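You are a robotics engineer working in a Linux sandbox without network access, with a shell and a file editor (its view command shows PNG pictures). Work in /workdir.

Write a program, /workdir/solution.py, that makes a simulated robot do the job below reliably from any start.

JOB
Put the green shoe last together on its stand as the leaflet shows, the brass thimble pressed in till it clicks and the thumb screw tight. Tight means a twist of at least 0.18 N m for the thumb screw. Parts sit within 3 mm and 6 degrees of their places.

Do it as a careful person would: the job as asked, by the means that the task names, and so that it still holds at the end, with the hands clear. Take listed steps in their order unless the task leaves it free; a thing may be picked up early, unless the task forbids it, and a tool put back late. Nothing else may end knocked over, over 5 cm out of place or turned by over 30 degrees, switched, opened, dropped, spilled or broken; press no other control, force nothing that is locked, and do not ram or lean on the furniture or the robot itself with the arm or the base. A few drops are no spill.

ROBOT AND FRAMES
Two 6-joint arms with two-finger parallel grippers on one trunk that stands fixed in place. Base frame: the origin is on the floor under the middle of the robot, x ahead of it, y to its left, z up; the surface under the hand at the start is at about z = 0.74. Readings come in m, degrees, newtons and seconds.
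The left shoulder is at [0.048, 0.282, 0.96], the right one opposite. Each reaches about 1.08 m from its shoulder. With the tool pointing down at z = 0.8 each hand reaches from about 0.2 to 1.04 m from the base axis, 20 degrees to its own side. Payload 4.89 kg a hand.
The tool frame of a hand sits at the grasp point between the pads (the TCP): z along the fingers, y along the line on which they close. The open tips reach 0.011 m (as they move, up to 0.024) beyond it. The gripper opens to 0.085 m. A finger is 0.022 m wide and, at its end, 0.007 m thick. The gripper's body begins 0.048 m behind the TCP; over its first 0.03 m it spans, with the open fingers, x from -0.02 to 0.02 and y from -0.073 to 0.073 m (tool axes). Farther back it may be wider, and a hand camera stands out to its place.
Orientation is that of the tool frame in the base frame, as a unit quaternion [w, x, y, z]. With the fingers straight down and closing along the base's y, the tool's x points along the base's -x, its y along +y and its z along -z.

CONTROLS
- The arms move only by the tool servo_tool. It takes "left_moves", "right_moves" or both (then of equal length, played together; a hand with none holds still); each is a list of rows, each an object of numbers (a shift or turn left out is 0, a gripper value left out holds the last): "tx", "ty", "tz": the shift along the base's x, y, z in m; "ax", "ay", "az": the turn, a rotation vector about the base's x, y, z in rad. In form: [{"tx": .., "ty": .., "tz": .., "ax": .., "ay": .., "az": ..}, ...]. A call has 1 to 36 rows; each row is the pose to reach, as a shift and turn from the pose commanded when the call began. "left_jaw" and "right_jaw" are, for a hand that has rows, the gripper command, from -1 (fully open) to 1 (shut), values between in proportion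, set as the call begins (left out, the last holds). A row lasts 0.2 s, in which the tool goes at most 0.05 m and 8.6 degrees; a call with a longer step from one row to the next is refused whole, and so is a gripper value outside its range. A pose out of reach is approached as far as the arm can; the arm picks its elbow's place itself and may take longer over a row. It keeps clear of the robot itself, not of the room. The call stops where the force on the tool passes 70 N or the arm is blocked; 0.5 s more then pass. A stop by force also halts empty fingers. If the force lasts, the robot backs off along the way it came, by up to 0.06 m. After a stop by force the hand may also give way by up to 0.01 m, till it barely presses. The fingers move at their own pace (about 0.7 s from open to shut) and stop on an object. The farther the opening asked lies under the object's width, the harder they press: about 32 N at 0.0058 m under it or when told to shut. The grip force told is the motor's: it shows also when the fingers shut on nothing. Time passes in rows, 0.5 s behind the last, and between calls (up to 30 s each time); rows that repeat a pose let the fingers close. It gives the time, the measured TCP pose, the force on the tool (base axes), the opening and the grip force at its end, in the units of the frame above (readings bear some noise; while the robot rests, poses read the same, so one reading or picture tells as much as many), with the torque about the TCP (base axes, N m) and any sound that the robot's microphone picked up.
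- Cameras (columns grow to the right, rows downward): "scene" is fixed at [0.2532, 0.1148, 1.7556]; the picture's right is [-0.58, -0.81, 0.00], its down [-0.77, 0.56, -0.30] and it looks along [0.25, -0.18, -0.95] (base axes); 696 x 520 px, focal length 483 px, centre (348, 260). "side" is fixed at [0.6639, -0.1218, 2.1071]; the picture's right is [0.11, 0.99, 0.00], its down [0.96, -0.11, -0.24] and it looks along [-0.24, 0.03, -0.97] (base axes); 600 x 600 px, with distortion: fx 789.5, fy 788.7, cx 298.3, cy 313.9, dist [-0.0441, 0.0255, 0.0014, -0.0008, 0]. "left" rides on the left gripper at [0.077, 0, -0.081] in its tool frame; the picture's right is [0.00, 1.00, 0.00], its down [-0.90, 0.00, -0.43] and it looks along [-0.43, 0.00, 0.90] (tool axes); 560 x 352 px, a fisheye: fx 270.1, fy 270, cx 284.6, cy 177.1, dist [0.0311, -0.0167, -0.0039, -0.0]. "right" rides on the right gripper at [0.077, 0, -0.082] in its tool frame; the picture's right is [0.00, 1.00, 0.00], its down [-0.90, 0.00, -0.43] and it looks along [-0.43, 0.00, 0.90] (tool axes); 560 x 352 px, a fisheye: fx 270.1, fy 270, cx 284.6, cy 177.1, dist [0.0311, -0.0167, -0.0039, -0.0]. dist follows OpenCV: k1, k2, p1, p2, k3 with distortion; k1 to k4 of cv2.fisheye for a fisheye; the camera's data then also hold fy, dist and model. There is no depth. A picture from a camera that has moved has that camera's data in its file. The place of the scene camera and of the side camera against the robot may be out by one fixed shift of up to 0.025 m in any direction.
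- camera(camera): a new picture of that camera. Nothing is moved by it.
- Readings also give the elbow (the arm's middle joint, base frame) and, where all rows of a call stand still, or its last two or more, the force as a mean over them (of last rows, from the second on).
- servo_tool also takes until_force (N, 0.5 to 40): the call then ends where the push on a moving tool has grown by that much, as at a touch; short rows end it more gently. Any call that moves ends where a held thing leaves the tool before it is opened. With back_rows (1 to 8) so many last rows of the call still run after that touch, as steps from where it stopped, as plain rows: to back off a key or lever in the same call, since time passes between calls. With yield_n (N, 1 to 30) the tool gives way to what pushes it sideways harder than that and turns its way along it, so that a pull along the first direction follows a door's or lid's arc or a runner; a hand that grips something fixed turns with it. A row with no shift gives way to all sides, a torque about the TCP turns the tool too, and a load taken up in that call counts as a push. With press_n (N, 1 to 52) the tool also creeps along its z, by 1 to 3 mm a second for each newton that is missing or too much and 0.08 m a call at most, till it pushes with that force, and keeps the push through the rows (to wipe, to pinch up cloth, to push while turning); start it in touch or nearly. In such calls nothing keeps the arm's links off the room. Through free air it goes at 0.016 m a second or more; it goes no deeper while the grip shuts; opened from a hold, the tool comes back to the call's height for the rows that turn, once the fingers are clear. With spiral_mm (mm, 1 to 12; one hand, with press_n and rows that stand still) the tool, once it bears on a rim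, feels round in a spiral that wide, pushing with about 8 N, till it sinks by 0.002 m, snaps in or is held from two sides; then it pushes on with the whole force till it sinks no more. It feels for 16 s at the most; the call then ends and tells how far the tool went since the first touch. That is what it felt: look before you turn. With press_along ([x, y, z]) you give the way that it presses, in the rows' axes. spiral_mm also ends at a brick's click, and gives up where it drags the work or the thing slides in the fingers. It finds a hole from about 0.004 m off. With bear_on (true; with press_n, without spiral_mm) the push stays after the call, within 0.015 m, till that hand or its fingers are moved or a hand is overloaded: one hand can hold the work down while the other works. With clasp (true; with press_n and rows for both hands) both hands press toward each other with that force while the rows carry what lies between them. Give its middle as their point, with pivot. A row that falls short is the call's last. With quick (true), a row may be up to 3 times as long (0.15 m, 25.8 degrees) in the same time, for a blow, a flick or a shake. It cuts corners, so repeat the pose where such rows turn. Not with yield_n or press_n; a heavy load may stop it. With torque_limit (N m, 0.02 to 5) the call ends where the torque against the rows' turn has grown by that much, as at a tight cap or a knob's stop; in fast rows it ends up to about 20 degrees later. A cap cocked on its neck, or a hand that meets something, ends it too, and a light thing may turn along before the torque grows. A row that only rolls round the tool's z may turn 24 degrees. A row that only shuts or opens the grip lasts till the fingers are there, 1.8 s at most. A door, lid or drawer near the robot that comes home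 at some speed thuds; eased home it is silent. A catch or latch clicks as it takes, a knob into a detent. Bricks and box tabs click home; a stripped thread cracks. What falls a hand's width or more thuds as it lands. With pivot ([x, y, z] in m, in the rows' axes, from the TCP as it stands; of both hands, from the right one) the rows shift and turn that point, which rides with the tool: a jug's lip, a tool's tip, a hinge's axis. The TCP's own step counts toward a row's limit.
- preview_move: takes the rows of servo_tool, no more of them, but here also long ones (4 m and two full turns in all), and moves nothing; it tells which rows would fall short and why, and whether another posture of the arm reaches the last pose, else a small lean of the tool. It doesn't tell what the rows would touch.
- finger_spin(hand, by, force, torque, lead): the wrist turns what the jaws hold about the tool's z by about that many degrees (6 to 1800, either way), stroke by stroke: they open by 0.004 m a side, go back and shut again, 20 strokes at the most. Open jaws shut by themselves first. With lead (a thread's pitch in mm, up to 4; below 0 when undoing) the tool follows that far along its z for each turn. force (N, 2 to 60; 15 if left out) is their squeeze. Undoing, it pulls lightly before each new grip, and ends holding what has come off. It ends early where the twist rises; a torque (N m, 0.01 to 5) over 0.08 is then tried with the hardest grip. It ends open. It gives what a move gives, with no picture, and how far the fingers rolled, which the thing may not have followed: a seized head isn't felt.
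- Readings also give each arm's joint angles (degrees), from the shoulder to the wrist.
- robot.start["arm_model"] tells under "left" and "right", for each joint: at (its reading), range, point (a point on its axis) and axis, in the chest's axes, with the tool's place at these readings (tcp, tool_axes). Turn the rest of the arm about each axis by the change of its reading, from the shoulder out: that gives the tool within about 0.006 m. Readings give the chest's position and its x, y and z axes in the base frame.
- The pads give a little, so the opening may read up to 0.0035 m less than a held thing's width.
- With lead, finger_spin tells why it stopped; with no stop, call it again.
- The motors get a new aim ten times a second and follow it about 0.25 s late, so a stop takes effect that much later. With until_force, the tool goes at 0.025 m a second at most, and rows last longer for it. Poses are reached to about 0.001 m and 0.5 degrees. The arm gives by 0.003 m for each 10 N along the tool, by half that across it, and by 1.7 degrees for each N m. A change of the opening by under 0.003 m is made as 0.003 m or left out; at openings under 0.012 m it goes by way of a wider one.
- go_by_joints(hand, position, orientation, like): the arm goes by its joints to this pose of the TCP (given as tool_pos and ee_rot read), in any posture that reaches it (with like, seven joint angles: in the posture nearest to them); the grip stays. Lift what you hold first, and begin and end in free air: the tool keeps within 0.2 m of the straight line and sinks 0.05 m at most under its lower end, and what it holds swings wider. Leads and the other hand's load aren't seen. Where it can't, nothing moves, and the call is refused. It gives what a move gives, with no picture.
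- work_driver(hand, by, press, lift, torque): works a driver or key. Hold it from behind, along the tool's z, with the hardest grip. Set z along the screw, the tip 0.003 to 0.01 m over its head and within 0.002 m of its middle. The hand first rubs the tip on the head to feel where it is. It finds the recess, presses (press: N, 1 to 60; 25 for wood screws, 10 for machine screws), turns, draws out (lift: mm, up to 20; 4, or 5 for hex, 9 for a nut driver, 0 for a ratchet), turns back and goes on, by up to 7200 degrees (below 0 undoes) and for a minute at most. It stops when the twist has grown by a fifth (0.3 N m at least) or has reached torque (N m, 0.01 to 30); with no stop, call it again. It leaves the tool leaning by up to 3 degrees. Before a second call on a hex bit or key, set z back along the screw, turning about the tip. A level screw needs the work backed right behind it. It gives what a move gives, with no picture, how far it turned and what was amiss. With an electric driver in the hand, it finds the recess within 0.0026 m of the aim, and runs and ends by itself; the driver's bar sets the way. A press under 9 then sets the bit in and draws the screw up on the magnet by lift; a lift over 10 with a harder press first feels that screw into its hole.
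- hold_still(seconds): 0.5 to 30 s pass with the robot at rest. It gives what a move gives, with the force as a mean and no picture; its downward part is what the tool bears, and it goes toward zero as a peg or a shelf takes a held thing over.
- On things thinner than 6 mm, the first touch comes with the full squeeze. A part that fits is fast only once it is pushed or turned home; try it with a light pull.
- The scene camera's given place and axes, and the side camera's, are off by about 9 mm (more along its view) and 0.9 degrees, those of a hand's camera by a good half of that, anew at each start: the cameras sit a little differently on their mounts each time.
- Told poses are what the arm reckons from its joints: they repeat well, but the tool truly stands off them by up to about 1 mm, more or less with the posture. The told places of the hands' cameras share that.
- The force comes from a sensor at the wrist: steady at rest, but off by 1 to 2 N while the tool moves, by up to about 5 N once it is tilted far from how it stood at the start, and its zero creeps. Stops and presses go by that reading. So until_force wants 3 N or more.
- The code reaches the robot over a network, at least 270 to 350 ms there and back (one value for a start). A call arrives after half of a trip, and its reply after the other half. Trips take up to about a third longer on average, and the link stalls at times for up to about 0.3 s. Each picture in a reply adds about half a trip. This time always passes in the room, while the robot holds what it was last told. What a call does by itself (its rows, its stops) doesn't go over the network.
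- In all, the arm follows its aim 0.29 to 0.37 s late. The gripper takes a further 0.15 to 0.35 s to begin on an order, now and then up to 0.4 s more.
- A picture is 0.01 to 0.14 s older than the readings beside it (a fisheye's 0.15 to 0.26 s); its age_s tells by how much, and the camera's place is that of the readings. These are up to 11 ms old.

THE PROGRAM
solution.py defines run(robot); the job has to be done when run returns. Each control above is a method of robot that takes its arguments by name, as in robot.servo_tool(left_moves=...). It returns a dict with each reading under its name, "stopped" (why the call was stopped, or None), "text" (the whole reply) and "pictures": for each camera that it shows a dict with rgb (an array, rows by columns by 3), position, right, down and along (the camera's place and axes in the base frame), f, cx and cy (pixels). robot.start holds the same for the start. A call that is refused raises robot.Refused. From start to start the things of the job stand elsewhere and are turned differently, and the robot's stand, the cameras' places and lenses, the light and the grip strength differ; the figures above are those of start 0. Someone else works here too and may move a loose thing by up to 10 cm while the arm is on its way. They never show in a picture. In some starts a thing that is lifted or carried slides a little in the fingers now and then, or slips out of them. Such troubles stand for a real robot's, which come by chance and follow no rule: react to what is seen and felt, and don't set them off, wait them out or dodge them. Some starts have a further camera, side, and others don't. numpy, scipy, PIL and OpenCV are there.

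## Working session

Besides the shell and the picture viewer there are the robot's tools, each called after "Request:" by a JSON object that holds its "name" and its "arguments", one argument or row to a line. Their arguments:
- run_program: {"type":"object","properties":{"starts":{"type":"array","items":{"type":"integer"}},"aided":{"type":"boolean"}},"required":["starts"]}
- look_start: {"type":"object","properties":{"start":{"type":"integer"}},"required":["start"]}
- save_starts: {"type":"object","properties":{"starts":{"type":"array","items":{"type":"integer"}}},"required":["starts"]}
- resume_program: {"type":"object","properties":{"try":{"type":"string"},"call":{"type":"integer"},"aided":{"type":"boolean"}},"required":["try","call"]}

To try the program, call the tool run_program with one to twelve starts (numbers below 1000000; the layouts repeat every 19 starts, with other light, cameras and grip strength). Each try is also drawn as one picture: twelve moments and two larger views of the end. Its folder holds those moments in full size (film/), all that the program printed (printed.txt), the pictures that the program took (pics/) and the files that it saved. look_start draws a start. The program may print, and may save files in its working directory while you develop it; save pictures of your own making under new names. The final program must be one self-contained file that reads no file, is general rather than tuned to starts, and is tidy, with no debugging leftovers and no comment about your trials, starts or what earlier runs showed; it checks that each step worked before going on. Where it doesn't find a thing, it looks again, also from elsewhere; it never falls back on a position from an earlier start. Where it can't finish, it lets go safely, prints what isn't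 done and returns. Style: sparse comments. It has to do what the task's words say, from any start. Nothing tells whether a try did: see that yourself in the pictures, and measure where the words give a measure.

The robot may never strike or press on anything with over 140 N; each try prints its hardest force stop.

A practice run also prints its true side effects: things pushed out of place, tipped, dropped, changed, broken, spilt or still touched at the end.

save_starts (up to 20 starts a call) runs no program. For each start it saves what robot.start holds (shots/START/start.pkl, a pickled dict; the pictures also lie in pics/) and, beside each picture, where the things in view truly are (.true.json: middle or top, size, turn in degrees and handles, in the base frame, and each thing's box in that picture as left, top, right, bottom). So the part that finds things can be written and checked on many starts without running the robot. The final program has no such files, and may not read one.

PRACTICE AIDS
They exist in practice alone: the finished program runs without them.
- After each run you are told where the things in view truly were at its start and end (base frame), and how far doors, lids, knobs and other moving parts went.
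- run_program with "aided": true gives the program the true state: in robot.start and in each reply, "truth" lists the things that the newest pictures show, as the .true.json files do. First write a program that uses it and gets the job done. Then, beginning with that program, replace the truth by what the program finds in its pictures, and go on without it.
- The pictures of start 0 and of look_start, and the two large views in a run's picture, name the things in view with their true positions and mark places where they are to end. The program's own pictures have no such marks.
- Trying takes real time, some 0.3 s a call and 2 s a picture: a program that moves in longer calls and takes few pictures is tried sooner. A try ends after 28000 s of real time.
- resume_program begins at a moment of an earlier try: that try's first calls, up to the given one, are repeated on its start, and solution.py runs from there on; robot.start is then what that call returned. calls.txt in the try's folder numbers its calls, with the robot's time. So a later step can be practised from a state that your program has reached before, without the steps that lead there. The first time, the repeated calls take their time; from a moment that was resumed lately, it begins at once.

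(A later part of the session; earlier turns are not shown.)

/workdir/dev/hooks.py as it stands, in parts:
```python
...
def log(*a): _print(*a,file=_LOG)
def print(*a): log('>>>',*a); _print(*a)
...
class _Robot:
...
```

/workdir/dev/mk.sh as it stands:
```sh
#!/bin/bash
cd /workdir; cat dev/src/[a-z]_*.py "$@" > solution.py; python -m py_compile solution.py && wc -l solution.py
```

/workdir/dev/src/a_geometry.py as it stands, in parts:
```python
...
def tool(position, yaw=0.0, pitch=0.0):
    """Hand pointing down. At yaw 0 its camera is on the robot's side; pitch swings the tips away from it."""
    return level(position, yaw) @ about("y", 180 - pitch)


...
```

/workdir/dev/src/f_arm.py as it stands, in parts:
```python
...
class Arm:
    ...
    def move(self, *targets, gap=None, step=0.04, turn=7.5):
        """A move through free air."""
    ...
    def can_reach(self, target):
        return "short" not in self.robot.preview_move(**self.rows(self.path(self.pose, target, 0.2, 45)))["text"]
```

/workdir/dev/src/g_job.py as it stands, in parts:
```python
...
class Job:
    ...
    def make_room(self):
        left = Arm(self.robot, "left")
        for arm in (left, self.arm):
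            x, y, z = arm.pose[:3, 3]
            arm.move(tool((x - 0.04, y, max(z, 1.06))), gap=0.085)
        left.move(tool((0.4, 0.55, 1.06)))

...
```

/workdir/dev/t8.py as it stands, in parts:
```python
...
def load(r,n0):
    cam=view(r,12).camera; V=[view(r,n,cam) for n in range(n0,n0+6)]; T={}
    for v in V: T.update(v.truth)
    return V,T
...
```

```bash
cd /workdir/dev; cat src/g_job.py
```

```text
# ---------------------------------------------------------------- the job

# Where the finger tips go on a green part (mm), the hand's turn on it, its width there, and how far it slides home.
Grip = namedtuple("Grip", "point turn width way", defaults=[0])
GRIPS = {FOREPART: Grip((-1, 29, 5), 90, 0.079, 0.016), HEEL: Grip((1, -70.7, 36), 0, 0.0775, 0.034),
         INSTEP: Grip((3.8, -9, 35.5), 90, 0.046, 0.012)}
WAISTS = {FOREPART: Grip((4, -14, 20), 90, 0.053), HEEL: Grip((0, -64, 25), 90, 0.052)}
# The part that takes each pin, the middle and the width of its head, its shaft's length and how deep the hand puts it.
PINS = {THIMBLE: (HEEL, 0.0045, 0.020, 0.026, 0.014), SCREW: (INSTEP, 0.0115, 0.026, 0.033, 0.029)}
# How each thing may shift (mm) and turn (degrees) between the pads, in the hand's axes.
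SLIDES = {FOREPART: (0.7, 0.4, 5, 1, 6, 1), HEEL: (0.7, 0.3, 5, 0.5, 3, 0.3), INSTEP: (0.3, 0.3, 5, 0.5, 3, 0.5)}
SURE = {FOREPART: 0.65, HEEL: 0.65, INSTEP: 0.65, THIMBLE: 0.5, SCREW: 0.33}
SURVEYS = ([(0.62, -0.38), (0.62, -0.12), (0.62, 0.12), (0.40, 0.12), (0.40, -0.12), (0.40, -0.38)],
           [(0.56, -0.39), (0.56, -0.2), (0.56, 0.0), (0.56, 0.22), (0.36, 0.22), (0.36, 0.0), (0.36, -0.26)])
TWIST = 0.26
MOST_TROUBLES = 16


def facing(yaw):
    """Of the two hand yaws that close along one line, the one that keeps the camera off the leaflet."""
    return (yaw + 90) % 180 - 90


def aim(point, distance, yaw, pitch):
    """Hand pose that puts the camera at that distance from the point, looking at it."""
    hand = tool((0, 0, 0), yaw, pitch)
    return frame(point - carry(hand, (0.077 - 0.43 * distance, 0, -0.082 + 0.903 * distance))) @ hand


def grasp_pose(grip, pose, flip=0):
    return tool(carry(pose, np.array(grip.point) * MM) + reach(grip.width) * UP, facing(heading(pose[:3, 0]) + grip.turn) + flip)


def rests_on_table(shape, pose):
    low = carry(pose, shape.skin)[:, 2].min() - TABLE_Z
    return abs(low) < 0.004 and abs(np.arccos(np.clip(pose[2, 2], -1, 1)) - np.arccos(shape.rest[2, 2])) < 8 * DEG


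class Job:
    def __init__(self, robot):
        self.robot, self.arm, self.camera = robot, Arm(robot, "right"), Camera()
        self.overview, self.stand = [], None
        self.placed, self.astray = {}, {}
        self.load = self.grip = None
        self.clicked = self.tight = self.centred = False
        self.tries = Counter()

    # ------------------------------------------------------------ getting about and looking

    def look(self):
        picture = self.robot.camera(camera="right")["pictures"]["right"]
        return View(self.camera, picture, self.arm.pose, self.arm.gap)

    def clear_height(self, hand):
        """How high the TCP has to be for the hand and its load to pass over all but the leaflet."""
        tops = [carry(pose, shape.skin)[:, 2].max() for shape, pose in self.placed.items()]
        points, margin = hand_points(0), 0.03
        if self.load:
            points, margin = np.r_[points, carry(self.grip, self.load.skin)], 0.018
        return max([0.83 if self.astray else 0.8, *tops]) + margin + hand[2, 3] - carry(hand, points)[:, 2].min()

    def travel(self, target, gap=None):
        """Up, across and down. Sideways only on the robot's side of the stand's middle, clear of the leaflet."""
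        start, corners = self.arm.pose, []
        if norm(difference(target, start)[:2]) > 0.03 or norm(difference(target, start)[3:]) > 30 * DEG:
            height = max(map(self.clear_height, [start, *self.arm.path(start, target, 1, 20)]))
            lane = 0.42 if self.stand is None else self.stand[0, 3] - 0.02
            for pose, limit in ((start, np.inf), (start, lane), (target, lane), (target, np.inf)):
                corners.append(frame((min(pose[0, 3], limit), pose[1, 3], max(pose[2, 3], height)), pose[:3, :3]))
        self.arm.move(*corners, target, gap=gap, step=0.025 if self.load else 0.04)

    def rise(self):
        hand = self.arm.pose
        self.arm.move(raised(hand, max(self.clear_height(hand) - hand[2, 3], 0)), step=0.015)

    def make_room(self):
        left = Arm(self.robot, "left")
        for arm in (left, self.arm):
            x, y, z = arm.pose[:3, 3]
            arm.move(tool((x - 0.04, y, max(z, 1.06))), gap=0.085)
        left.move(tool((0.4, 0.55, 1.06)))

    def survey(self, pattern=0):
        if self.arm.pose[2, 3] < 1.03:
            self.travel(tool((0.40, -0.3, 1.045), 0, -10), gap=0.085)
        views = []
        for x, y in SURVEYS[pattern]:
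            self.arm.move(tool((x, y, 1.045), 0, -10))
            views.append(self.look())
        self.overview = views

    def look_around(self, point):
        views = []
        for yaw, pitch in ((-80, -15), (-60, 18), (0, 20), (60, 18), (80, -15)):
            hand = aim(point, 0.24, yaw, pitch)
            hand[0, 3], hand[1, 3] = np.clip(hand[0, 3], 0.26, self.stand[0, 3] + 0.05), max(hand[1, 3], -0.47)
            if wrist_is_clear(hand) and self.arm.can_reach(hand):
                self.travel(hand, gap=0.085)
                views.append(self.look())
        return views

    def calibrate(self):
        """Finds the stand and corrects the camera's mount on its white line."""
        self.camera.table_colour = table_colour(self.overview, (WORK_AREA[0], (0.18, 0.35)))
        for _, guess in search(STAND, self.overview, WORK_AREA)[:2]:
            views = []
            for yaw, pitch, along in ((0, 0, 0), (-80, -15, 0.04), (-80, 15, -0.04), (0, -20, 0), (80, 15, 0.04), (80, -15, -0.04)):
                self.arm.move(aim(carry(guess, (0, along, 0)), 0.25, yaw, pitch))
                views.append(self.look())
            turns = [fit_white_line(views[:1], guess @ about("z", turn)) for turn in (0, 180)]
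            stand, share = fit_white_line(views, max(turns, key=lambda t: t[1])[0], calibrate=True)
            if share > 0.7:
                self.stand, _ = fit_white_line(views + self.overview, stand, calibrate=True)
                return
            self.camera.mount = np.eye(4)
        raise Trouble("the stand wasn't found")

    def beside(self, shape):
        return [(other, pose) for other, pose in self.placed.items() if other is not shape]

    def inspect(self):
        """Measures the green parts on the stand, looking along the last from both ends."""
        views, along = [], facing(STAND.yaw(self.stand))
        for yaw in sorted((along - 90, along + 90), key=lambda yaw: abs(yaw - tool_yaw(self.arm.pose))):
            self.travel(aim(carry(self.stand, (0, 0, 0.03)), 0.21, yaw, 0), gap=0.085)
            views.append(self.look())
        stand, share = fit(STAND, views, self.stand, (3, 3, 2, 0.2, 0.2, 2), beside=self.beside(STAND))
        if share < 0.5:
            raise Trouble("the stand has moved")
        self.stand = level((*stand[:2, 3], self.stand[2, 3]), STAND.yaw(stand))
        for part in GRIPS:
            if part in self.placed and not (part is INSTEP and SCREW in self.placed):
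                pose, share = fit(part, views, self.placed[part], (3, 3, 1, 0.3, 0.3, 3), beside=self.beside(part))
                if share < 0.45:
                    self.astray[part] = carry(self.placed.pop(part), part.middle)
                    raise Trouble(f"the {part.name} isn't in its place")
                self.placed[part] = pose

    def seat(self, shape):
        """Where a thing belongs, given the parts that are in place."""
        if shape in PINS:
            part = PINS[shape][0]
            x, y, _ = carry(self.placed[part], np.array(part.holes[0][1]) * MM)
            return frame((x, y, self.stand[2, 3] + TOP * MM + 0.0008))
        base = self.stand if shape is FOREPART else self.placed[FOREPART]
        return level((*base[:2, 3], self.stand[2, 3] + 0.0008), heading(base[:3, 0])) @ frame((0, 0.0003 * (shape is HEEL), 0))

    # ------------------------------------------------------------ finding things

    def close_look(self, shape, guess):
        """Follows a guess until the shape rests right under the hand: its pose and the view, or None."""
        for _ in range(3):
            spot = shape.spot(guess)
            self.travel(tool((*spot[:2], 0.845), facing(shape.yaw(guess) + (0 if shape in PINS else GRIPS[shape].turn))), gap=0.075)
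            views = [self.look()]
            guess, sure = locate(shape, views, spot, 0.05 if shape is SCREW else 0.12)
            if sure < SURE[shape] or not self.on_free_table(shape.spot(guess)):
                return None
            if norm(shape.spot(guess) - spot) < 0.015:
                return guess, views
        return None

    def on_free_table(self, spot):
        on_stand = np.all(np.abs(carry(inv(self.stand), spot)[:2]) < (0.06, 0.13))
        return not on_stand and spot[0] < self.stand[0, 3] + 0.25 and spot[1] > -0.56 and norm(spot[:2] - (0.06, -0.42)) < 0.9

    def find_resting(self, shape):
        guesses = [pose for _, pose in search(shape, self.overview, WORK_AREA) if self.on_free_table(shape.spot(pose))]
        for guess in guesses[:4]:
            if shape is SCREW:
                guess, sure = locate(shape, self.look_around(shape.spot(guess)), shape.spot(guess), 0.03)
                if sure < 0.25:
                    continue
            found = self.close_look(shape, guess)
            if found:
                return found
        return None

    def find_astray(self, shape):
        others = self.beside(shape)
        for other in GRIPS:
            if shape in GRIPS and other is not shape and other not in self.placed:
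                others += [(other, pose) for score, pose in search(other, self.overview, WORK_AREA)[:1] if score > 0.72]
        near, spread = (self.astray[shape], 0.12) if shape in self.astray else (self.stand[:3, 3], 0.25)
        for point in stray_points(shape, self.overview, near, spread, others)[:3]:
            views = self.look_around(point)
            for centre in stray_points(shape, views, point, 0.04, others)[:1]:
                pose, sure = locate_stray(shape, views, centre, others, [self.seat(shape)])
                if sure > 0.6 * SURE[shape]:
                    return rests_on_table(shape, pose) and self.close_look(shape, pose) or (pose, views)
        return None

    def find(self, shape):
        """The thing's pose and the views that show it."""
        ways = self.find_resting, self.find_astray
        for way in ways[::-1] if shape in self.astray else ways:
            found = way(shape)
            if found:
                return found
        raise Trouble(f"the {shape.name} wasn't found")

    # ------------------------------------------------------------ taking up and putting down

    def close_on(self, shape, hand, width, slack=0.005):
        if self.arm.feel(hand, 6):
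            raise Trouble(f"something is in the way to the {shape.name}")
        self.arm.jaws(0)
        if self.arm.empty or not width - slack < self.arm.gap < width + 0.005:
            self.arm.jaws(width + 0.012)
            raise Trouble(f"the fingers missed the {shape.name}")

    def check_load(self):
        if self.arm.empty:
            raise Trouble(f"the {self.load.name} slipped out of the fingers")

    def lift(self, shape, pose):
        self.astray.pop(shape, None)
        self.load, self.grip = shape, inv(self.arm.pose) @ pose
        self.arm.move(raised(self.arm.pose, 0.015), step=0.005)
        self.check_load()

    def let_go(self):
        self.arm.jaws(min(self.arm.gap + 0.013, 0.085))
        self.load = None
        self.arm.move(self.arm.pose @ frame((0, 0, -0.035)), step=0.012)
        self.rise()

    def free_lane(self, without=None):
        """Frame on the table with bare top along its x, for a thing and the slanting hand behind it."""
        room = room_map(self.overview, without)

        def worth(place):
            x, y, yaw = place
            least = room(carry(level((x, y, 0), yaw), np.outer(np.linspace(-0.01, 0.09, 6), (1, 0, 0)))).min()
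            return min(least, 0.08) - 0.05 * np.hypot(x - 0.44, y + 0.35) - 1e-4 * abs(yaw - 90)

        x, y, yaw = max(box(np.arange(0.36, self.stand[0, 3], 0.02), np.arange(-0.39, 0.2, 0.02), (70, 90, 110)), key=worth)
        return level((x, y, TABLE_Z), yaw)

    def put_down(self, laying):
        """Lays the load in the lane and returns how it should have come to rest."""
        shape, (hand, _) = self.load, laying.best(self.load, self.grip, self.arm.gap)
        self.travel(raised(hand, 0.03))
        self.arm.feel(raised(hand, -0.002), 4, 0.002)
        self.check_load()
        self.let_go()
        pose = hand @ self.grip
        return shape.resting((*carry(pose, shape.middle)[:2], TABLE_Z), shape.yaw(pose) if shape in GRIPS else heading(pose[:3, 2]))

    def lay_out(self, shape, pose, views):
        """Takes up a thing however it lies and lays it on bare table as it should lie."""
        views = views + best_views(self.overview, carry(pose, shape.middle), 3)
        heights = height_map(shape, pose, views, self.stand, self.beside(shape))
        laying = Laying(self.free_lane((shape, pose)))
        options = grasps(shape, pose, heights, laying, self.stand[0, 3] + 0.09)
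        hand, width = next(((hand, width) for _, hand, width in options[4 * self.tries[shape, "grasp"]:][:30]
                            if self.arm.can_reach(hand)), (None, None))
        if hand is None:
            raise Trouble(f"the {shape.name} can't be grasped")
        self.tries[shape, "grasp"] += 1
        self.travel(hand @ frame((0, 0, -0.055)), gap=min(width + 0.011, 0.085))
        self.close_on(shape, hand, width, slack=width)
        self.lift(shape, pose)
        self.tries[shape, "grasp"] = 0
        return self.put_down(laying)

    def lies_handy(self, shape, pose):
        """Whether a green part stands on the table, or a pin can be taken at a slant from behind its head."""
        if shape in GRIPS or not rests_on_table(shape, pose):
            return rests_on_table(shape, pose)
        x, y, _ = shape.spot(pose)
        lane = carry(level((x, y, 0), shape.yaw(pose)), np.outer(np.linspace(0, 0.09, 6), (1, 0, 0)))
        return (abs(shape.yaw(pose) - 90) < 40 and 0.33 < x < self.stand[0, 3] + 0.02 and -0.42 < y < 0.22
                and room_map(self.overview, (shape, pose))(lane).min() > 0.04)

    def is_seated(self, shape, pose):
        seat = self.seat(shape)
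        miss = carry(pose, shape.middle) - carry(seat, shape.middle)
        if shape in PINS:
            return norm(miss[:2]) < 0.004 and abs(miss[2]) < 0.02 and pose[2, 2] > np.cos(12 * DEG)
        turn = difference(pose, seat)[3:] / DEG
        return (norm(miss[:2]) < (0.007 if shape is FOREPART else 0.0025) and abs(miss[2]) < 0.0025
                and norm(turn[:2]) < 3 and abs(turn[2]) < 6)

    def fetch(self, shape):
        """Takes a thing up, ready to go to its place. False if it turns out to be there already."""
        pose, views = self.find(shape)
        if self.is_seated(shape, pose):
            self.astray.pop(shape, None)
            self.placed[shape] = pose
            return False
        for _ in range(4):
            if self.lies_handy(shape, pose):
                (self.take_pin if shape in PINS else self.take_part)(shape, pose)
                return True
            laid = self.lay_out(shape, pose, views)
            found = self.close_look(shape, laid)
            if not found:
                self.astray[shape] = shape.spot(laid)
                raise Trouble(f"the {shape.name} didn't stay as it was laid")
            pose, views = found
        raise Trouble(f"the {shape.name} doesn't lie handy")

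    # ------------------------------------------------------------ the green parts

    def watch_load(self):
        """Keeps track of a part that slides or swings in the fingers."""
        self.check_load()
        view = self.look()
        contact = view.hand @ frame((0, 0, reach(view.gap) - 0.003))
        pose, share = max((fit(self.load, [view], view.hand @ self.grip, SLIDES[self.load], contact, (*wide, 5, 3, 2, 2))
                           for wide in ((), (14, 8), (26, 14, 8))), key=lambda f: f[1])
        if share < 0.35:
            raise Trouble(f"the {self.load.name} sits askew in the fingers")
        self.grip = inv(view.hand) @ pose

    def take_part(self, shape, pose):
        grip, seat = GRIPS[shape], self.seat(shape)
        hand = grasp_pose(grip, pose)
        if abs(wrist_turn(seat @ inv(pose) @ hand)) > 160:
            hand = grasp_pose(grip, pose, 180)
        self.travel(raised(hand, self.arm.pose[2, 3] - hand[2, 3]), gap=grip.width + 0.018)
        self.close_on(shape, hand, grip.width)
        self.lift(shape, fit(shape, [self.look()], pose, (2, 2, 0.1, 0.2, 0.2, 3))[0])
        self.arm.move(raised(hand, 0.04), step=0.015)
        self.watch_load()

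    def height_over(self, seat):
        return (carry(self.arm.pose @ self.grip, self.load.skin) - carry(seat, self.load.skin))[:, 2].max()

    def lower_home(self, seat):
        """Lowers the held part till it bears, feeling round if it catches; True if it got all the way down."""
        for feel_round in (False, True, False):
            if feel_round:
                self.arm.press(10, spiral_mm=3)
            else:
                self.arm.feel(raised(self.arm.pose, -self.height_over(seat) - 0.004), 6, 0.002)
            self.watch_load()
            if self.height_over(seat) < 0.003:
                return True
        return False

    def fit_part(self, shape):
        if self.fetch(shape):
            seat = self.seat(shape)
            # The instep block comes down a little toward the toe, to pass the heel's front edge.
            way_in = seat @ frame((0, 0.002 * (shape is INSTEP), 0))
            self.travel(raised(way_in @ inv(self.grip), 0.042))
            for _ in range(2):
                self.watch_load()
                self.arm.feel(raised(way_in @ inv(self.grip), GRIPS[shape].way + 0.004), 6)
                self.arm.settle(raised(seat @ inv(self.grip), GRIPS[shape].way + 0.002))
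                if self.lower_home(seat):
                    break
                self.arm.move(raised(self.arm.pose, 0.04 - (self.arm.pose @ self.grip - seat)[2, 3]), step=0.005)
            else:
                raise Trouble(f"the {shape.name} didn't go home")
            self.placed[shape] = seat
            self.let_go()
        self.inspect()
        if shape is INSTEP:
            self.survey()

    def misfit(self, shape):
        """How far the ends of a part lie off their places."""
        ends = shape.pieces[[0, -1]].mean(1)
        return norm((carry(self.placed[shape], ends) - carry(self.stand, ends))[:, :2], axis=1).max()

    def centre_last(self):
        """Shifts the last back onto the white line: tightening the screw tends to turn it."""
        self.inspect()
        for _ in range(4):
            shape = max(FOREPART, HEEL, key=self.misfit)
            if self.misfit(shape) < 0.0015:
                break
            hand, home = (grasp_pose(WAISTS[shape], pose) for pose in (self.placed[shape], self.stand))
            home = tool((*home[:2, 3], hand[2, 3]), tool_yaw(hand) + wrap(shape.yaw(self.stand) - shape.yaw(self.placed[shape])))
            self.travel(raised(hand, 0.07), gap=0.072)
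            self.close_on(shape, hand, WAISTS[shape].width)
            self.arm.feel(home, 12, 0.001)
            self.let_go()
            self.placed[shape] = self.stand.copy()
            self.inspect()
        if max(map(self.misfit, (FOREPART, HEEL))) > 0.0028:
            raise Trouble("the last lies off the white line")
        self.centred = True

    # ------------------------------------------------------------ thimble and screw

    def take_pin(self, shape, pose):
        """Takes a pin by its head at a slant, so that the hand can stand it up."""
        _, head, width, _, _ = PINS[shape]
        slant = tool((0, 0, 0), shape.yaw(pose), -40)
        hand = frame(carry(pose, head * UP) - carry(slant, (-0.0045 if shape is THIMBLE else -0.002, 0, reach(width) - 0.0055))) @ slant
        self.travel(raised(hand @ frame((0, 0, -0.03)), 0.02), gap=width + 0.014)
        self.arm.move(hand @ frame((0, 0, -0.02)))
        self.close_on(shape, hand, width)
        self.look()
        self.lift(shape, pose)
        self.grip[1, 3] = 0

    def set_pin(self, shape):
        if shape in self.placed or not self.fetch(shape):
            return
        seat, (_, _, _, length, depth) = self.seat(shape), PINS[shape]
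        slant = tool((0, 0, 0), 0, -np.arctan2(self.grip[0, 2], -self.grip[2, 2]) / DEG)
        entry = frame(seat[:3, 3] + length * UP - carry(slant, self.grip[:3, 3])) @ slant
        self.travel(raised(entry, 0.015))
        self.look()
        self.check_load()
        self.arm.settle(raised(entry, 0.002))
        self.arm.feel(raised(entry, -depth), 4, 0.002)
        if self.arm.pose[2, 3] > entry[2, 3] - 0.006:
            self.look()
            self.arm.press(8, spiral_mm=4)
        self.look()
        self.check_load()
        if self.arm.pose[2, 3] > entry[2, 3] - 0.006:
            raise Trouble(f"the {shape.name} didn't find its hole")
        self.placed[shape] = seat
        self.let_go()

    def head_height(self, shape):
        """Feels for the pin's head with shut fingers and stays on it."""
        mouth = self.seat(shape)[:3, 3]
        self.travel(tool(mouth + 0.07 * UP), gap=0)
        if not self.arm.feel(tool(mouth + (0.004 + reach(0)) * UP), 4, 0.002):
            self.astray[shape] = self.placed.pop(shape)[:3, 3]
            raise Trouble(f"the {shape.name} isn't in its hole")
        return self.arm.pose[2, 3] - reach(0) - mouth[2]

    def press_thimble(self):
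        self.set_pin(THIMBLE)
        self.head_height(THIMBLE)
        for force in (12, 20, 28, 36, 44):
            self.arm.press(force, 8)
            if any(sound in self.arm.reply["text"].partition("heard")[2] for sound in ("snap", "click")):
                break
        else:
            if self.arm.pose[2, 3] - reach(0) - self.seat(THIMBLE)[2, 3] > 0.0086:
                raise Trouble("the thimble didn't click")
        self.clicked = True
        self.rise()
        self.inspect()

    def tighten_screw(self):
        self.set_pin(SCREW)
        mouth, height = self.seat(SCREW)[:3, 3], self.head_height(SCREW)
        self.arm.move(tool(mouth + 0.06 * UP), gap=0.04)
        self.close_on(SCREW, tool(mouth + (height - 0.011 + reach(0.026)) * UP), 0.026)
        for _ in range(6):
            self.arm.reply = self.robot.finger_spin(hand="right", by=1200, lead=1, torque=TWIST)
            if "rose to the torque" in self.arm.reply["text"]:
                break
        else:
            raise Trouble("the thumb screw doesn't get tight")
        self.rise()
        height = self.head_height(SCREW)
        self.rise()
        if height > 0.018:
            raise Trouble("the thumb screw is jammed")
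        self.tight = True

    # ------------------------------------------------------------ the whole

    def steps_left(self):
        steps = [(self.stand is not None, "stand found", self.calibrate),
                 *((part in self.placed, f"{part.name} in its place", partial(self.fit_part, part)) for part in GRIPS),
                 (self.clicked, "thimble pressed in", self.press_thimble),
                 (self.tight, "thumb screw tight", self.tighten_screw),
                 (self.centred, "last centred on the stand", self.centre_last)]
        return {name: step for done, name, step in steps if not done}

    def free_hand(self):
        shape = self.load
        if shape and self.arm.empty:
            self.load, self.astray[shape] = None, self.arm.pose[:3, 3]
            self.arm.jaws(0.04 if shape in PINS else 0.085)
        self.rise()
        if self.load:
            self.astray[shape] = shape.spot(self.put_down(Laying(self.free_lane())))

    def work(self, troubles):
        if not self.overview:
            self.make_room()
        self.free_hand()
        self.survey(troubles % 2)
        if self.placed:
            self.inspect()
        while steps := self.steps_left():
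            next(iter(steps.values()))()

    def withdraw(self):
        self.free_hand()
        if self.arm.pose[2, 3] < 1.0:
            self.travel(tool((0.40, -0.3, 1.0)), gap=0.085)


def run(robot):
    job = Job(robot)
    for troubles in range(MOST_TROUBLES):
        try:
            job.work(troubles)
            break
        except (Trouble, robot.Refused) as trouble:
            print(f"Trouble: {trouble}")
    try:
        job.withdraw()
    except (Trouble, robot.Refused) as trouble:
        print(f"Trouble: {trouble}")
    left = job.steps_left()
    print("Not done: " + ", ".join(left) if left else "The last is put together.")
```

```bash
cd /workdir/dev; for f in hooks.py lib.py sub.py lg.sh show.py ts.py tg.py r2.py; do echo "#### $f"; cat $f; done; ls; ls ../runs | tail -30
```

```text
#### hooks.py


# ---- development hooks
import pickle, sys, time
np.set_printoptions(suppress=True, linewidth=200, precision=2)
TN={STAND:'last stand',FOREPART:'last forepart',HEEL:'last heel',INSTEP:'instep block',THIMBLE:'last thimble',SCREW:'thumb screw'}
_LOG=open('log.txt','w',buffering=1); _print=print
def log(*a): _print(*a,file=_LOG)
def print(*a): log('>>>',*a); _print(*a)
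def six(a,b): return (difference(a,b)/np.repeat([MM,DEG],3)).round(1)
def who(n=2):
    f=sys._getframe(n); o=[]
    while f and len(o)<2:
        if 'self' in f.f_locals and isinstance(f.f_locals['self'],Job) and f.f_code.co_name[0]!='<': o.append(f.f_code.co_name)
        f=f.f_back
    return '<'.join(o)
_N=[0]; _J=[None]
def _look(self):
    _J[0]=self
    r=self.robot.camera(camera="right"); picture=r["pictures"]["right"]
    v=View(self.camera, picture, self.arm.pose, self.arm.gap); v.n=_N[0]; _N[0]+=1; v.truth=r.get('truth')
    pickle.dump(dict(pic=picture,hand=v.hand,gap=v.gap,mount=self.camera.mount,colour=self.camera.table_colour,truth=r.get('truth'),who=who(),stand=self.stand,placed={k.name:p for k,p in self.placed.items()},load=self.load and self.load.name,grip=self.grip,overview=[o.n for o in self.overview if hasattr(o,'n')]),open(f'v{v.n:03d}.pkl','wb'))
    x=''
    if self.load and r.get('truth'):
        for t in r['truth']:
            if t['name']==TN[self.load]: x=f"true in hand {(carry(inv(v.hand),t['centre'])*1e3).round(1)} tilt {t['tilt']} yaw-hand {wrap(t['yaw']-tool_yaw(v.hand)):.0f}"
    if x or not who().startswith(('survey','calib','insp','look_ar')): log(f'  look {v.n} {who()} {x}')
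    return v
Job.look=_look
def _notes(l): return [x[:200] for x in l['text'].split('\n') if not x.startswith(('left_','right_','chest','clock','right joints','left joints')) and 'as much as was asked' not in x]
_follow=Arm.follow
def follow(self,poses,gap=None,**o):
    r=_follow(self,poses,gap,**o); l=self.reply; t=_notes(l)
    if (o and (not r or 'press_n' in o)) or t or not r or (gap==0 and len(poses)==6): log(f"  {l['clock']:.0f}s {who()} {list(o.values())[:1]}{' spiral' if 'spiral_mm' in o else ''} ok={r} off={six(self.pose,poses[-1])[:3]} z={self.pose[2,3]:.4f} F={self.reading('ft_force')} gap={self.gap}",*t, l['stopped'][:90] if not r and not o else '')
    return r
Arm.follow=follow
_fit=fit
def fit(shape,views,pose,spread,*a,**k):
    p,q=_fit(shape,views,pose,spread,*a,**k)
    if sys._getframe(1).f_code.co_name not in ('locate','locate_stray','<listcomp>'):
        c=frame(shape.pieces.mean((0,1))); S=_J[0].stand; w=who()
        log(f'  fit {shape.name} {w} share={q:.2f} change={six(inv(pose@c)@p@c,np.eye(4))}', f'on stand={six(inv(S)@p@c,c)}' if w.startswith('insp') else '')
        pickle.dump((shape.name,[v.n for v in views],pose,p,q),open('fits.pkl','ab'))
    return p,q
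_locate=locate
def locate(shape,views,centre,radius,*a,**k):
    p,q=_locate(shape,views,centre,radius,*a,**k); log(f'  locate {shape.name} sure={q:.2f} at {(shape.spot(p)*1e3).round(1)} yaw {shape.yaw(p):.1f} moved {norm(shape.spot(p)-centre)*1e3:.0f}')
    pickle.dump((shape.name,[v.n for v in views],p,p,q),open('fits.pkl','ab')); return p,q
_search=search
def search(shape,views,region,*a,**k):
    f=_search(shape,views,region,*a,**k); log(f'  search {shape.name}',[(round(float(s),2),(shape.spot(p)[:2]*1e3).round().tolist()) for s,p in f[:4]]); return f
_fwl=fit_white_line
def fit_white_line(views,stand,*a,**k):
    p,q=_fwl(views,stand,*a,**k); log(f'  line share={q:.2f} at {(p[:3,3]*1e3).round(1)} yaw {STAND.yaw(p):.1f} mount {six(views[0].camera.mount,np.eye(4))}'); return p,q
def _wrap(name):
    f=getattr(Job,name)
    def g(self,*a,**k):
        r=f(self,*a,**k); log(f'  {name} ->',np.round(float(r),4)); return r
    setattr(Job,name,g)
for _n in ('head_height','lies_handy','lower_home'): _wrap(_n)
_grasps=grasps
def grasps(shape,pose,*a):
    t=time.process_time(); o=_grasps(shape,pose,*a)
    log(f'  grasps {shape.name} n={len(o)} {time.process_time()-t:.1f}s',[(round(float(c)),round(float(tool_yaw(h))),round(float(np.arccos(np.clip(-h[2,2],-1,1))/DEG)),round(float(w*1e3))) for c,h,w in o[:4]]); return o
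_ls=locate_stray
def locate_stray(shape,views,centre,*a):
    p,q=_ls(shape,views,centre,*a); log(f'  locate_stray {shape.name} sure={q:.2f} middle {(carry(p,shape.middle)*1e3).round(1)} z-axis {p[:3,2]} y-axis {p[:3,1]} low {carry(p,shape.skin)[:,2].min():.4f}',*[f"TRUE {t['centre']} tilt {t['tilt']}" for t in views[-1].truth or [] if t['name']==TN[shape]])
    pickle.dump((shape.name,[v.n for v in views],p,p,q),open('fits.pkl','ab')); return p,q
_sp=stray_points
def stray_points(shape,views,near,*a):
    o=_sp(shape,views,near,*a); log(f'  stray_points {shape.name} near {(near*1e3).round()}',[(x*1e3).round().tolist() for x in o[:3]]); return o
class _Robot:
    def __init__(s,r): s.r=r
    def __getattr__(s,n): return getattr(s.r,n)
    def finger_spin(s,**k):
        l=s.r.finger_spin(**k); log(f"  {l['clock']:.0f}s spin",l['right_tool_pos'],*_notes(l)); return l
_run=run
def run(robot): _run(_Robot(robot))
def restore(robot, run, n):
    job=Job(_Robot(robot)); _J[0]=job; import glob; run=glob.glob(f'/workdir/runs/{run}*')[0]; L=lambda k: pickle.load(open(f'{run}/v{k:03d}.pkl','rb')); d=L(n); SH={s.name:s for s in TN}
    job.camera.mount=d['mount']; job.camera.table_colour=d['colour']; job.stand=d['stand']; job.placed={SH[s]:p for s,p in d['placed'].items()}
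    job.load=SH.get(d['load']); job.grip=d['grip']
    job.overview=[View(job.camera,e['pic'],e['hand'],e['gap']) for e in map(L,d['overview'])]; return job
#### lib.py
import glob,pickle,sys,time,os
exec(''.join(open(f).read() for f in sorted(glob.glob('/workdir/dev/src/[a-z]_*.py'))))
sys.path.insert(0,'/workdir/dev')
from mont import mont
np.set_printoptions(suppress=True,linewidth=200,precision=4)
def oldview(cam,f):
    d=pickle.load(open(f,'rb')); l=d['last']; q=l['right_ee_rot']
    v=View(cam,d['pic'],frame(l['right_tool_pos'],Rotation.from_quat(q[1:]+q[:1]).as_matrix()),l['right_finger_gap']); v.truth={t['name']:t for t in d['truth'] or []}; return v
TN={STAND:'last stand',FOREPART:'last forepart',HEEL:'last heel',INSTEP:'instep block',THIMBLE:'last thimble',SCREW:'thumb screw'}
def draw(v,items,scale=1,mask=False):
    im=np.clip(v.rgb/v.camera.table_colour*150,0,255).astype(np.uint8)[...,::-1].copy()
    if mask: im[v.usable<.5,2]=160
    im=cv2.resize(im,None,fx=scale,fy=scale,interpolation=cv2.INTER_CUBIC)
    for sh,p in items:
        for src in (outline,hole_rims):
            for q in v.project(carry(p,src(v,sh,p)[0])): cv2.circle(im,tuple(np.round(((q+.5)*scale-.5)*16).astype(int).tolist()),8 if scale>1 else 1,(0,0,255),-1,shift=4)
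    return im
#### sub.py
def sub(p,*pairs):
    p='/workdir/dev/'+p; s=open(p).read()
    for a,b in pairs:
        assert s.count(a)==1,(p,a,s.count(a)); s=s.replace(a,b)
    open(p,'w').write(s)
def cut(p,a,b,new):
    p='/workdir/dev/'+p; s=open(p).read(); assert s.count(a)==1,(a,s.count(a)); i=s.index(a); j=s.index(b,i) if b else len(s)
    open(p,'w').write(s[:i]+new+s[j:])
#### lg.sh
#!/bin/bash
# compact log: lg.sh RUN [pattern]
python - "$@" <<'P'
import sys,re,glob
r=glob.glob(f'/workdir/runs/{sys.argv[1]}')+glob.glob(f'/workdir/runs/{sys.argv[1]}*'); L=open(r[0]+'/log.txt').read().split('\n')
pat=sys.argv[2] if len(sys.argv)>2 else '.'; lo=int(sys.argv[3]) if len(sys.argv)>3 else 0; hi=int(sys.argv[4]) if len(sys.argv)>4 else 9999
out=[]; k=0; last=-1
while k<len(L):
    l=L[k]
    m=re.match(r'  look (\d+)',l)
    if m: last=int(m[1])
    if re.match(r'  fit .* watch_load',l):
        g=[l]
        while k+1<len(L) and re.match(r'  fit .* watch_load',L[k+1]): k+=1; g.append(L[k])
        b=max(g,key=lambda x:float(re.search(r'share=(\S+)',x)[1]))
        if out and out[-1][1].startswith('  look'): out[-1][1]+=' | '+b[b.index('share'):]
    elif re.match(r'  look \d+ \S+ $',l) and 'watch' not in l or l.startswith(('  line','  lies_handy -> 1')) : pass
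    else: out.append([last,l])
    k+=1
for n,l in out:
    if re.search(pat,l) and lo<=n<=hi: print(re.sub(r'\s+',' ',l).replace('true in hand','T').replace('watch_load','w').replace('ok=True ','').replace('ok=False','STOP').replace('stopped in row','row')[:170])
P
#### show.py
from lib import *
SH={s.name:s for s in TN}
def view(r,n,cam=None):
    d=pickle.load(open(f'{r}/v{n:03d}.pkl','rb'))
    if cam is None: cam=Camera(); cam.mount=d['mount']; cam.table_colour=d['colour']
    v=View(cam,d['pic'],d['hand'],d['gap']); v.d=d; v.n=n; v.truth={t['name']:t for t in d['truth'] or []}; return v
def fits(r):
    o=[]
    if not os.path.exists(f'{r}/fits.pkl'): return o
    f=open(f'{r}/fits.pkl','rb')
    while True:
        try: o.append(pickle.load(f))
        except EOFError: return o
def rundir(a): return glob.glob(f'/workdir/runs/{a}*')[0]
if __name__=='__main__':
    r=rundir(sys.argv[1]); F=fits(r); ims=[]; args=[a for a in sys.argv[2:] if a[0]!='-']; z='-z' in sys.argv
    for n in map(int,args):
        v=view(r,n); it=[(SH[f[0]],f[3]) for f in F if n in f[1]] if '-n' not in sys.argv else []
        if (v.camera.table_colour==1).all(): v.camera.table_colour=np.float32([150]*3)
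        im=draw(v,it,2 if z else 1,'-m' in sys.argv)
        if z: im=im[100:660,280:840].copy()
        cv2.putText(im,f"{n} {v.d['who'][:30]}",(5,15),0,0.5,(0,255,255),1); ims.append(im)
    mont(ims,min(3,len(ims)),'/workdir/view/a.png')
#### ts.py
from show import *
ims=[]
for a in sys.argv[1:]:
    run,n=a.split(':'); r=rundir(run); n=int(n); v=view(r,n); f=[f for f in fits(r) if n in f[1]][-1]; shape,p=SH[f[0]],f[3]
    c=v.project(carry(p,shape.middle)).astype(int); x,y=np.clip(c[0]-70,0,420),np.clip(c[1]-70,0,212)
    im=draw(v,[(shape,p)],2)[2*y:2*y+280,2*x:2*x+280].copy(); cv2.putText(im,f'{a[-11:]} {f[4]:.2f}',(3,14),0,0.5,(0,255,255),1)
    L=cv2.resize(np.uint8(255*v.likeness(shape.colour)),None,fx=2,fy=2)[2*y:2*y+280,2*x:2*x+280]
    ims.append(np.r_[im,np.dstack([L]*3)])
mont(ims,min(7,len(ims)),'/workdir/view/a.png')
#### tg.py
from show import *
import types
def job_at(r,n):
    v=view(r,n); j=Job(types.SimpleNamespace(start={})); j.camera=v.camera; j.stand=v.d['stand']; j.placed={SH[k]:p for k,p in v.d['placed'].items()}
    j.overview=[view(r,k,v.camera) for k in v.d['overview']]; return j,v
if __name__=='__main__':
  ims=[]
  for a in sys.argv[1:]:
    r=rundir(a.split(':')[0]); F=fits(r); f=F[-1] if ':' not in a else [f for f in F if int(a.split(':')[1]) in f[1]][-1]
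    shape,pose=SH[f[0]],f[3]; j,v=job_at(r,f[1][-1]); t=time.time()
    views=[view(r,n,v.camera) for n in f[1]]+best_views(j.overview,carry(pose,shape.middle),3)
    H=height_map(shape,pose,views,j.stand,j.beside(shape)); lane=j.free_lane((shape,pose)); L=Laying(lane)
    o=grasps(shape,pose,H,L,j.stand[0,3]+0.09)
    print(a,shape.name,'lane',lane[:2,3],STAND.yaw(lane).round(),len(o),f'{time.time()-t:.1f}s')
    for c,h,w in o[:4]:
        hl,d=L.best(shape,inv(h)@pose,w)
        print(f'   cost {c:.1f} yaw {tool_yaw(h):.0f} tilt {np.arccos(np.clip(-h[2,2],-1,1))/DEG:.0f} w {w*1e3:.1f} low {(carry(h,hand_points(w))[:,2].min()-TABLE_Z)*1e3:.1f} mid-in-hand {carry(inv(h)@pose,shape.middle)*1e3} | lay yaw {tool_yaw(hl):.0f} tilt {np.arccos(np.clip(-hl[2,2],-1,1))/DEG:.0f} d {d:.1f}')
    im=draw(v,[(shape,pose)],2)
    g=plane_grid((*carry(pose,shape.middle)[:2],TABLE_Z),0.07,0.003).reshape(-1,3)
    for q,hh in zip(v.project(g),H[0](g)):
        if hh>TABLE_Z+0.002: cv2.circle(im,tuple((q*2).astype(int).tolist()),1,(255,0,255),-1)
    c,h,w=o[0]
    for q in v.project(carry(h,hand_points(w+0.011)[np.abs(hand_points(w+0.011)[:,2]-reach(w+0.011))<0.001])): cv2.circle(im,tuple((q*2).astype(int).tolist()),2,(0,255,255),-1)
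    ims.append(im[150:600,330:790].copy())
  mont(ims,min(4,len(ims)),'/workdir/view/a.png')
#### r2.py
def run(robot):
    job=Job(_Robot(robot)); job.make_room(); job.survey(); job.calibrate(); pose,_=job.find(FOREPART)
    for pt,w in (((-1,29,5),.081),((-1,29,10),.080),((-0.5,24,5),.080),((-1.5,34,5),.082)):
        try:
            GRIPS[FOREPART]=(pt,w,0.016); log('GRIP',pt)
            pose,_=job.close_look(FOREPART,pose); hand=job.grasp_pose(FOREPART,pose)
            job.arm.move(raised(hand, job.arm.pose[2, 3] - hand[2, 3]), gap=0.085)
            job.close_on(FOREPART,hand,w); job.lift(FOREPART,pose); job.look()
            job.arm.move(raised(hand,0.07),frame((0.1,0,0))@raised(hand,0.07),raised(hand,0.07),raised(hand,0.03)); job.watch_load()
            job.arm.feel(hand,4); job.let_go()
        except Trouble as e: log(e); job.load=None; job.rise()
base.py
cal0.pkl
cal0.py
cal1.pkl
cal1.py
carve.py
e1.py
e2.py
e3.py
e4.py
feat.py
feat2.py
hooks.py
lg.sh
lib.py
loft.pkl
loft.py
loft2.pkl
loft2.py
m1.py
mk.sh
mont.py
r1.py
r2.py
show.py
showloft.py
src
src_old1
sub.py
t1.py
t10.py
t11.py
t2.py
t3.py
t4.py
t5.py
t6.py
t7.py
t8.py
t9.py
tg.py
ts.py
vis0.py
006_start21
006_start22
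006_start23
006_start24
006_start25
007_start0
008_start0
009_start19
010_start19
011_start19
012_start1
012_start2
013_start1
014_start1
014_start2
014_start3
014_start4
015_start1
015_start3
015_start4
016_start1
016_start4
017_start1
017_start3
017_start4
017_start6
018_start10
018_start3
018_start4
018_start6
```

View /workdir/start0/pics/000_side.png

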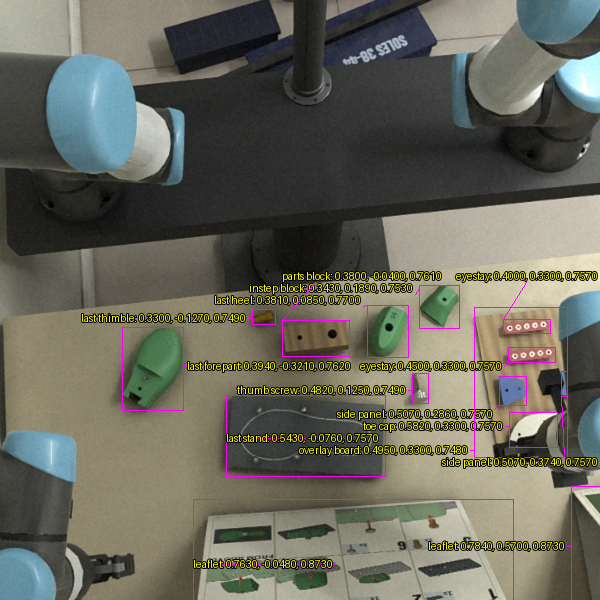

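```bash
cd /workdir/dev; ./lg.sh 018_start10 'Trouble|locate|stray|grasps|search' | head -50; cat ../runs/018_start10/printed.txt | head -30; nproc
```

```text
 locate forepart sure=0.90 at [ 340.2 -290.7 740.5] yaw 54.9 moved 1
 search heel [(0.9, [351.0, 144.0]), (0.59, [324.0, -276.0]), (0.57, [369.0, -300.0]), (0.51, [486.0, 192.0])]
 locate heel sure=0.92 at [349. 142.7 740.8] yaw -93.5 moved 2
 search instep block [(0.91, [485.0, 181.0]), (0.63, [360.0, 136.0]), (0.51, [296.0, -278.0]), (0.47, [389.0, -318.0])]
 locate instep block sure=0.92 at [484.8 181.6 740.1] yaw 85.5 moved 0
>>> Trouble: the fingers missed the instep block
 search instep block [(0.91, [422.0, 165.0]), (0.48, [516.0, 21.0]), (0.46, [786.0, -61.0]), (0.41, [450.0, -133.0])]
 locate instep block sure=0.92 at [422.6 163.8 740.1] yaw 75.6 moved 1
 search thimble [(0.67, [379.0, 253.0])]
 locate thimble sure=0.86 at [380.7 248.1 740. ] yaw -61.9 moved 5
 grasps thimble n=752 0.5s [(13, 98, 0, 22), (13, -82, 0, 22), (19, 98, 0, 22), (19, -82, 0, 22)]
>>> Trouble: the hand was stopped: row 9 (right hand): the held thing left the tool; the commanded pose is now the measured one
 stray_points thimble near [392. 166. 867.] [[304.0, 282.0, 758.0], [308.0, 198.0, 838.0]]
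 stray_points thimble near [304. 282. 758.] [[304.0, 282.0, 750.0]]
 locate_stray thimble sure=0.98 middle [296.6 288. 749.5] z-axis [ 0.91 -0.42 0.04] y-axis [-0.27 -0.51 0.82] low 0.7398 TRUE [0.297, 0.288, 0.751] tilt 73
>>> Trouble: the hand can't reach its aim
 stray_points thimble near [392. 166. 867.] [[304.0, 286.0, 750.0], [300.0, 226.0, 838.0], [348.0, 226.0, 838.0]]
 stray_points thimble near [304. 286. 750.] [[304.0, 282.0, 750.0]]
 locate_stray thimble sure=0.98 middle [296.3 287.9 749.9] z-axis [ 0.9 -0.43 0.05] y-axis [ 0.27 0.48 -0.83] low 0.7403 TRUE [0.297, 0.288, 0.751] tilt 73
>>> Trouble: the hand can't reach its aim
 stray_points thimble near [392. 166. 867.] [[300.0, 290.0, 750.0], [308.0, 206.0, 830.0]]
 stray_points thimble near [300. 290. 750.] [[300.0, 286.0, 750.0]]
 locate_stray thimble sure=1.00 middle [296.5 288. 749.8] z-axis [ 0.91 -0.42 0.08] y-axis [-0.42 -0.86 0.28] low 0.7405 TRUE [0.297, 0.288, 0.751] tilt 73
>>> Trouble: the hand can't reach its aim
 stray_points thimble near [392. 166. 867.] [[304.0, 286.0, 750.0], [344.0, 230.0, 830.0]]
 stray_points thimble near [304. 286. 750.] [[300.0, 286.0, 750.0]]
 locate_stray thimble sure=0.95 middle [296.8 288. 748.9] z-axis [ 0.91 -0.42 0.06] y-axis [ 0.28 0.48 -0.83] low 0.7394 TRUE [0.297, 0.288, 0.751] tilt 73
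>>> Trouble: the hand can't reach its aim
 stray_points thimble near [392. 166. 867.] [[300.0, 290.0, 750.0], [308.0, 198.0, 838.0]]
 stray_points thimble near [300. 290. 750.] [[300.0, 286.0, 750.0]]
 locate_stray thimble sure=1.00 middle [297.1 287.8 749.8] z-axis [ 0.9 -0.41 0.17] y-axis [-0.33 -0.88 -0.35] low 0.7402 TRUE [0.297, 0.288, 0.751] tilt 73
>>> Trouble: the hand can't reach its aim
 stray_points thimble near [392. 166. 867.] [[304.0, 286.0, 750.0], [300.0, 226.0, 838.0], [352.0, 222.0, 838.0]]
 stray_points thimble near [304. 286. 750.] [[304.0, 290.0, 774.0]]
 locate_stray thimble sure=1.00 middle [296.7 287.6 749.7] z-axis [ 0.9 -0.44 -0.01] y-axis [-0.26 -0.52 -0.81] low 0.7395 TRUE [0.297, 0.288, 0.751] tilt 73
>>> Trouble: the hand can't reach its aim
 stray_points thimble near [392. 166. 867.] [[300.0, 290.0, 750.0], [304.0, 214.0, 822.0]]
 stray_points thimble near [300. 290. 750.] [[300.0, 286.0, 750.0]]
 locate_stray thimble sure=1.00 middle [296.7 287.9 749.3] z-axis [ 0.9 -0.42 0.09] y-axis [0.06 0.32 0.95] low 0.7401 TRUE [0.297, 0.288, 0.751] tilt 73
>>> Trouble: the hand can't reach its aim
 stray_points thimble near [392. 166. 867.] [[304.0, 286.0, 750.0], [300.0, 230.0, 830.0], [348.0, 230.0, 838.0]]
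 stray_points thimble near [304. 286. 750.] [[304.0, 282.0, 750.0]]
 locate_stray thimble sure=0.93 middle [296.5 288.4 751.1] z-axis [ 0.9 -0.42 0.05] y-axis [ 0.15 0.2 -0.97] low 0.7415 TRUE [0.297, 0.288, 0.751] tilt 73
>>> Trouble: the hand can't reach its aim
 stray_points thimble near [392. 166. 867.] [[304.0, 282.0, 758.0], [308.0, 198.0, 838.0]]
 stray_points thimble near [304. 282. 758.] [[300.0, 286.0, 750.0]]
 locate_stray thimble sure=1.00 middle [296.8 287.8 749.8] z-axis [ 0.9 -0.43 0.02] y-axis [-0.39 -0.85 -0.37] low 0.7400 TRUE [0.297, 0.288, 0.751] tilt 73
>>> Trouble: the hand can't reach its aim
 stray_points thimble near [392. 166. 867.] [[304.0, 286.0, 750.0], [348.0, 226.0, 838.0]]
 stray_points thimble near [304. 286. 750.] [[304.0, 290.0, 774.0]]
Trouble: the fingers missed the instep block
Trouble: the hand was stopped: stopped in row 9 (right hand): the held thing left the tool; the commanded pose is now the measured one
Trouble: the hand can't reach its aim
Trouble: the hand can't reach its aim
Trouble: the hand can't reach its aim
Trouble: the hand can't reach its aim
Trouble: the hand can't reach its aim
Trouble: the hand can't reach its aim
Trouble: the hand can't reach its aim
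Trouble: the hand can't reach its aim
Trouble: the hand can't reach its aim
Trouble: the hand can't reach its aim
Trouble: the hand can't reach its aim
Trouble: the hand can't reach its aim
Trouble: the hand can't reach its aim
Trouble: the hand can't reach its aim
Not done: thimble pressed in, thumb screw tight, last centred on the stand
2
```

```bash
cd /workdir/dev; cat > r3.py <<'E'
def run(robot):
    job=Job(_Robot(robot)); job.make_room(); job.arm.move(tool((0.45,0.0,0.95)))
    for name,mk in (('upright yaw0',lambda p:tool(p,0)),('upright yaw90',lambda p:tool(p,90)),('upright yaw-90',lambda p:tool(p,-90)),('wrist right 30',lambda p:tool(p,90,30)),('wrist ahead 20',lambda p:tool(p,0,-20))):
        log(name)
        for x in (0.22,0.26,0.30,0.34,0.38,0.44):
            s=''
            for y in np.arange(-0.1,0.51,0.05):
                s+='.' if job.arm.can_reach(mk((x,y,0.76))) else 'X'
            log(x,s)
    log(robot.preview_move(**job.arm.rows([tool((0.3,0.29,0.76))]))['text'])
    log(robot.preview_move(**job.arm.rows([tool((0.3,0.29,0.845))]))['text'])
E
./mk.sh dev/hooks.py dev/r3.py
python - <<'P'
import json,glob,collections
rows=collections.defaultdict(list)
for s in range(19):
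    d={}
    for f in glob.glob(f'/workdir/shots/{s}/pics/*.true.json'):
        j=json.load(open(f)); j=j if isinstance(j,list) else j.get('things',j)
        for t in j: d[t['name']]=t
    print(s,' '.join(f"{k.split()[-1][:4]}({d[k]['centre'][0]:.2f},{d[k]['centre'][1]:.2f})" for k in ('last stand','last forepart','last heel','instep block','last thimble','thumb screw','parts block') if k in d), '|', [(k,[round(v,2) for v in t['centre']]) for k,t in d.items() if k not in ('last stand','last forepart','last heel','instep block','last thimble','thumb screw','parts block','leaflet') and t['centre'][2]>0.77 and abs(t['centre'][1])<0.7][:4])
P
```

```text
1429 solution.py
0 stan(0.54,-0.08) fore(0.39,-0.32) heel(0.38,0.09) bloc(0.34,0.19) thim(0.33,-0.13) scre(0.48,0.12) bloc(0.38,-0.04) | []
1 stan(0.47,-0.09) fore(0.39,-0.36) heel(0.29,0.11) bloc(0.50,0.12) thim(0.38,0.07) scre(0.26,-0.06) bloc(0.33,-0.09) | []
2 stan(0.47,-0.05) fore(0.40,-0.28) heel(0.31,0.10) bloc(0.49,0.15) thim(0.24,-0.02) scre(0.29,-0.18) bloc(0.33,-0.04) | []
3 stan(0.56,-0.12) fore(0.63,-0.39) heel(0.44,-0.01) bloc(0.67,0.09) thim(0.47,-0.08) scre(0.68,0.01) bloc(0.43,-0.14) | []
4 stan(0.50,-0.04) fore(0.47,-0.36) heel(0.38,0.10) bloc(0.60,0.18) thim(0.63,0.02) scre(0.29,0.12) bloc(0.38,-0.04) | []
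5 stan(0.56,-0.07) fore(0.51,-0.31) heel(0.37,0.13) bloc(0.37,-0.14) thim(0.48,0.11) scre(0.32,0.01) bloc(0.38,-0.04) | []
6 stan(0.54,-0.03) fore(0.42,-0.30) heel(0.39,0.17) bloc(0.69,0.19) thim(0.39,-0.17) scre(0.39,-0.20) | []
7 stan(0.51,-0.01) fore(0.47,-0.30) heel(0.30,0.17) bloc(0.52,0.19) thim(0.33,0.02) scre(0.27,-0.20) | []
8 stan(0.54,-0.05) fore(0.46,-0.37) heel(0.41,0.10) bloc(0.54,0.17) thim(0.51,-0.24) scre(0.44,-0.02) bloc(0.38,-0.04) | []
9 stan(0.57,-0.15) fore(0.44,-0.43) heel(0.37,0.07) bloc(0.53,0.07) thim(0.41,-0.05) scre(0.30,-0.03) bloc(0.38,-0.14) | []
10 stan(0.48,-0.05) fore(0.34,-0.29) heel(0.35,0.14) bloc(0.48,0.18) thim(0.38,0.25) scre(0.25,0.06) bloc(0.33,-0.04) | []
11 stan(0.47,-0.09) fore(0.45,-0.35) heel(0.34,0.09) bloc(0.49,0.10) thim(0.30,0.01) scre(0.28,-0.18) | []
12 stan(0.50,-0.11) fore(0.38,-0.43) heel(0.35,0.01) bloc(0.50,0.09) thim(0.41,0.11) scre(0.53,-0.32) | []
13 stan(0.55,-0.09) fore(0.40,-0.37) heel(0.35,0.11) bloc(0.50,0.11) thim(0.42,-0.14) scre(0.43,0.02) bloc(0.38,-0.04) | []
14 stan(0.53,-0.06) fore(0.46,-0.32) heel(0.37,0.12) bloc(0.52,0.13) thim(0.32,-0.19) scre(0.64,0.15) bloc(0.38,-0.04) | []
15 stan(0.53,-0.06) fore(0.43,-0.30) heel(0.42,0.16) bloc(0.52,0.17) thim(0.40,-0.15) scre(0.35,0.09) bloc(0.38,-0.04) | []
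16 stan(0.45,-0.10) fore(0.47,-0.47) heel(0.31,-0.01) bloc(0.58,0.01) thim(0.41,0.06) scre(0.56,-0.15) bloc(0.33,-0.19) | []
17 stan(0.53,-0.09) fore(0.45,-0.34) heel(0.36,0.04) bloc(0.56,0.10) thim(0.30,-0.18) scre(0.64,-0.01) bloc(0.38,-0.09) | []
18 stan(0.56,-0.13) fore(0.38,-0.34) heel(0.37,0.03) bloc(0.48,0.06) thim(0.50,0.13) scre(0.56,-0.49) bloc(0.38,-0.14) | []
```

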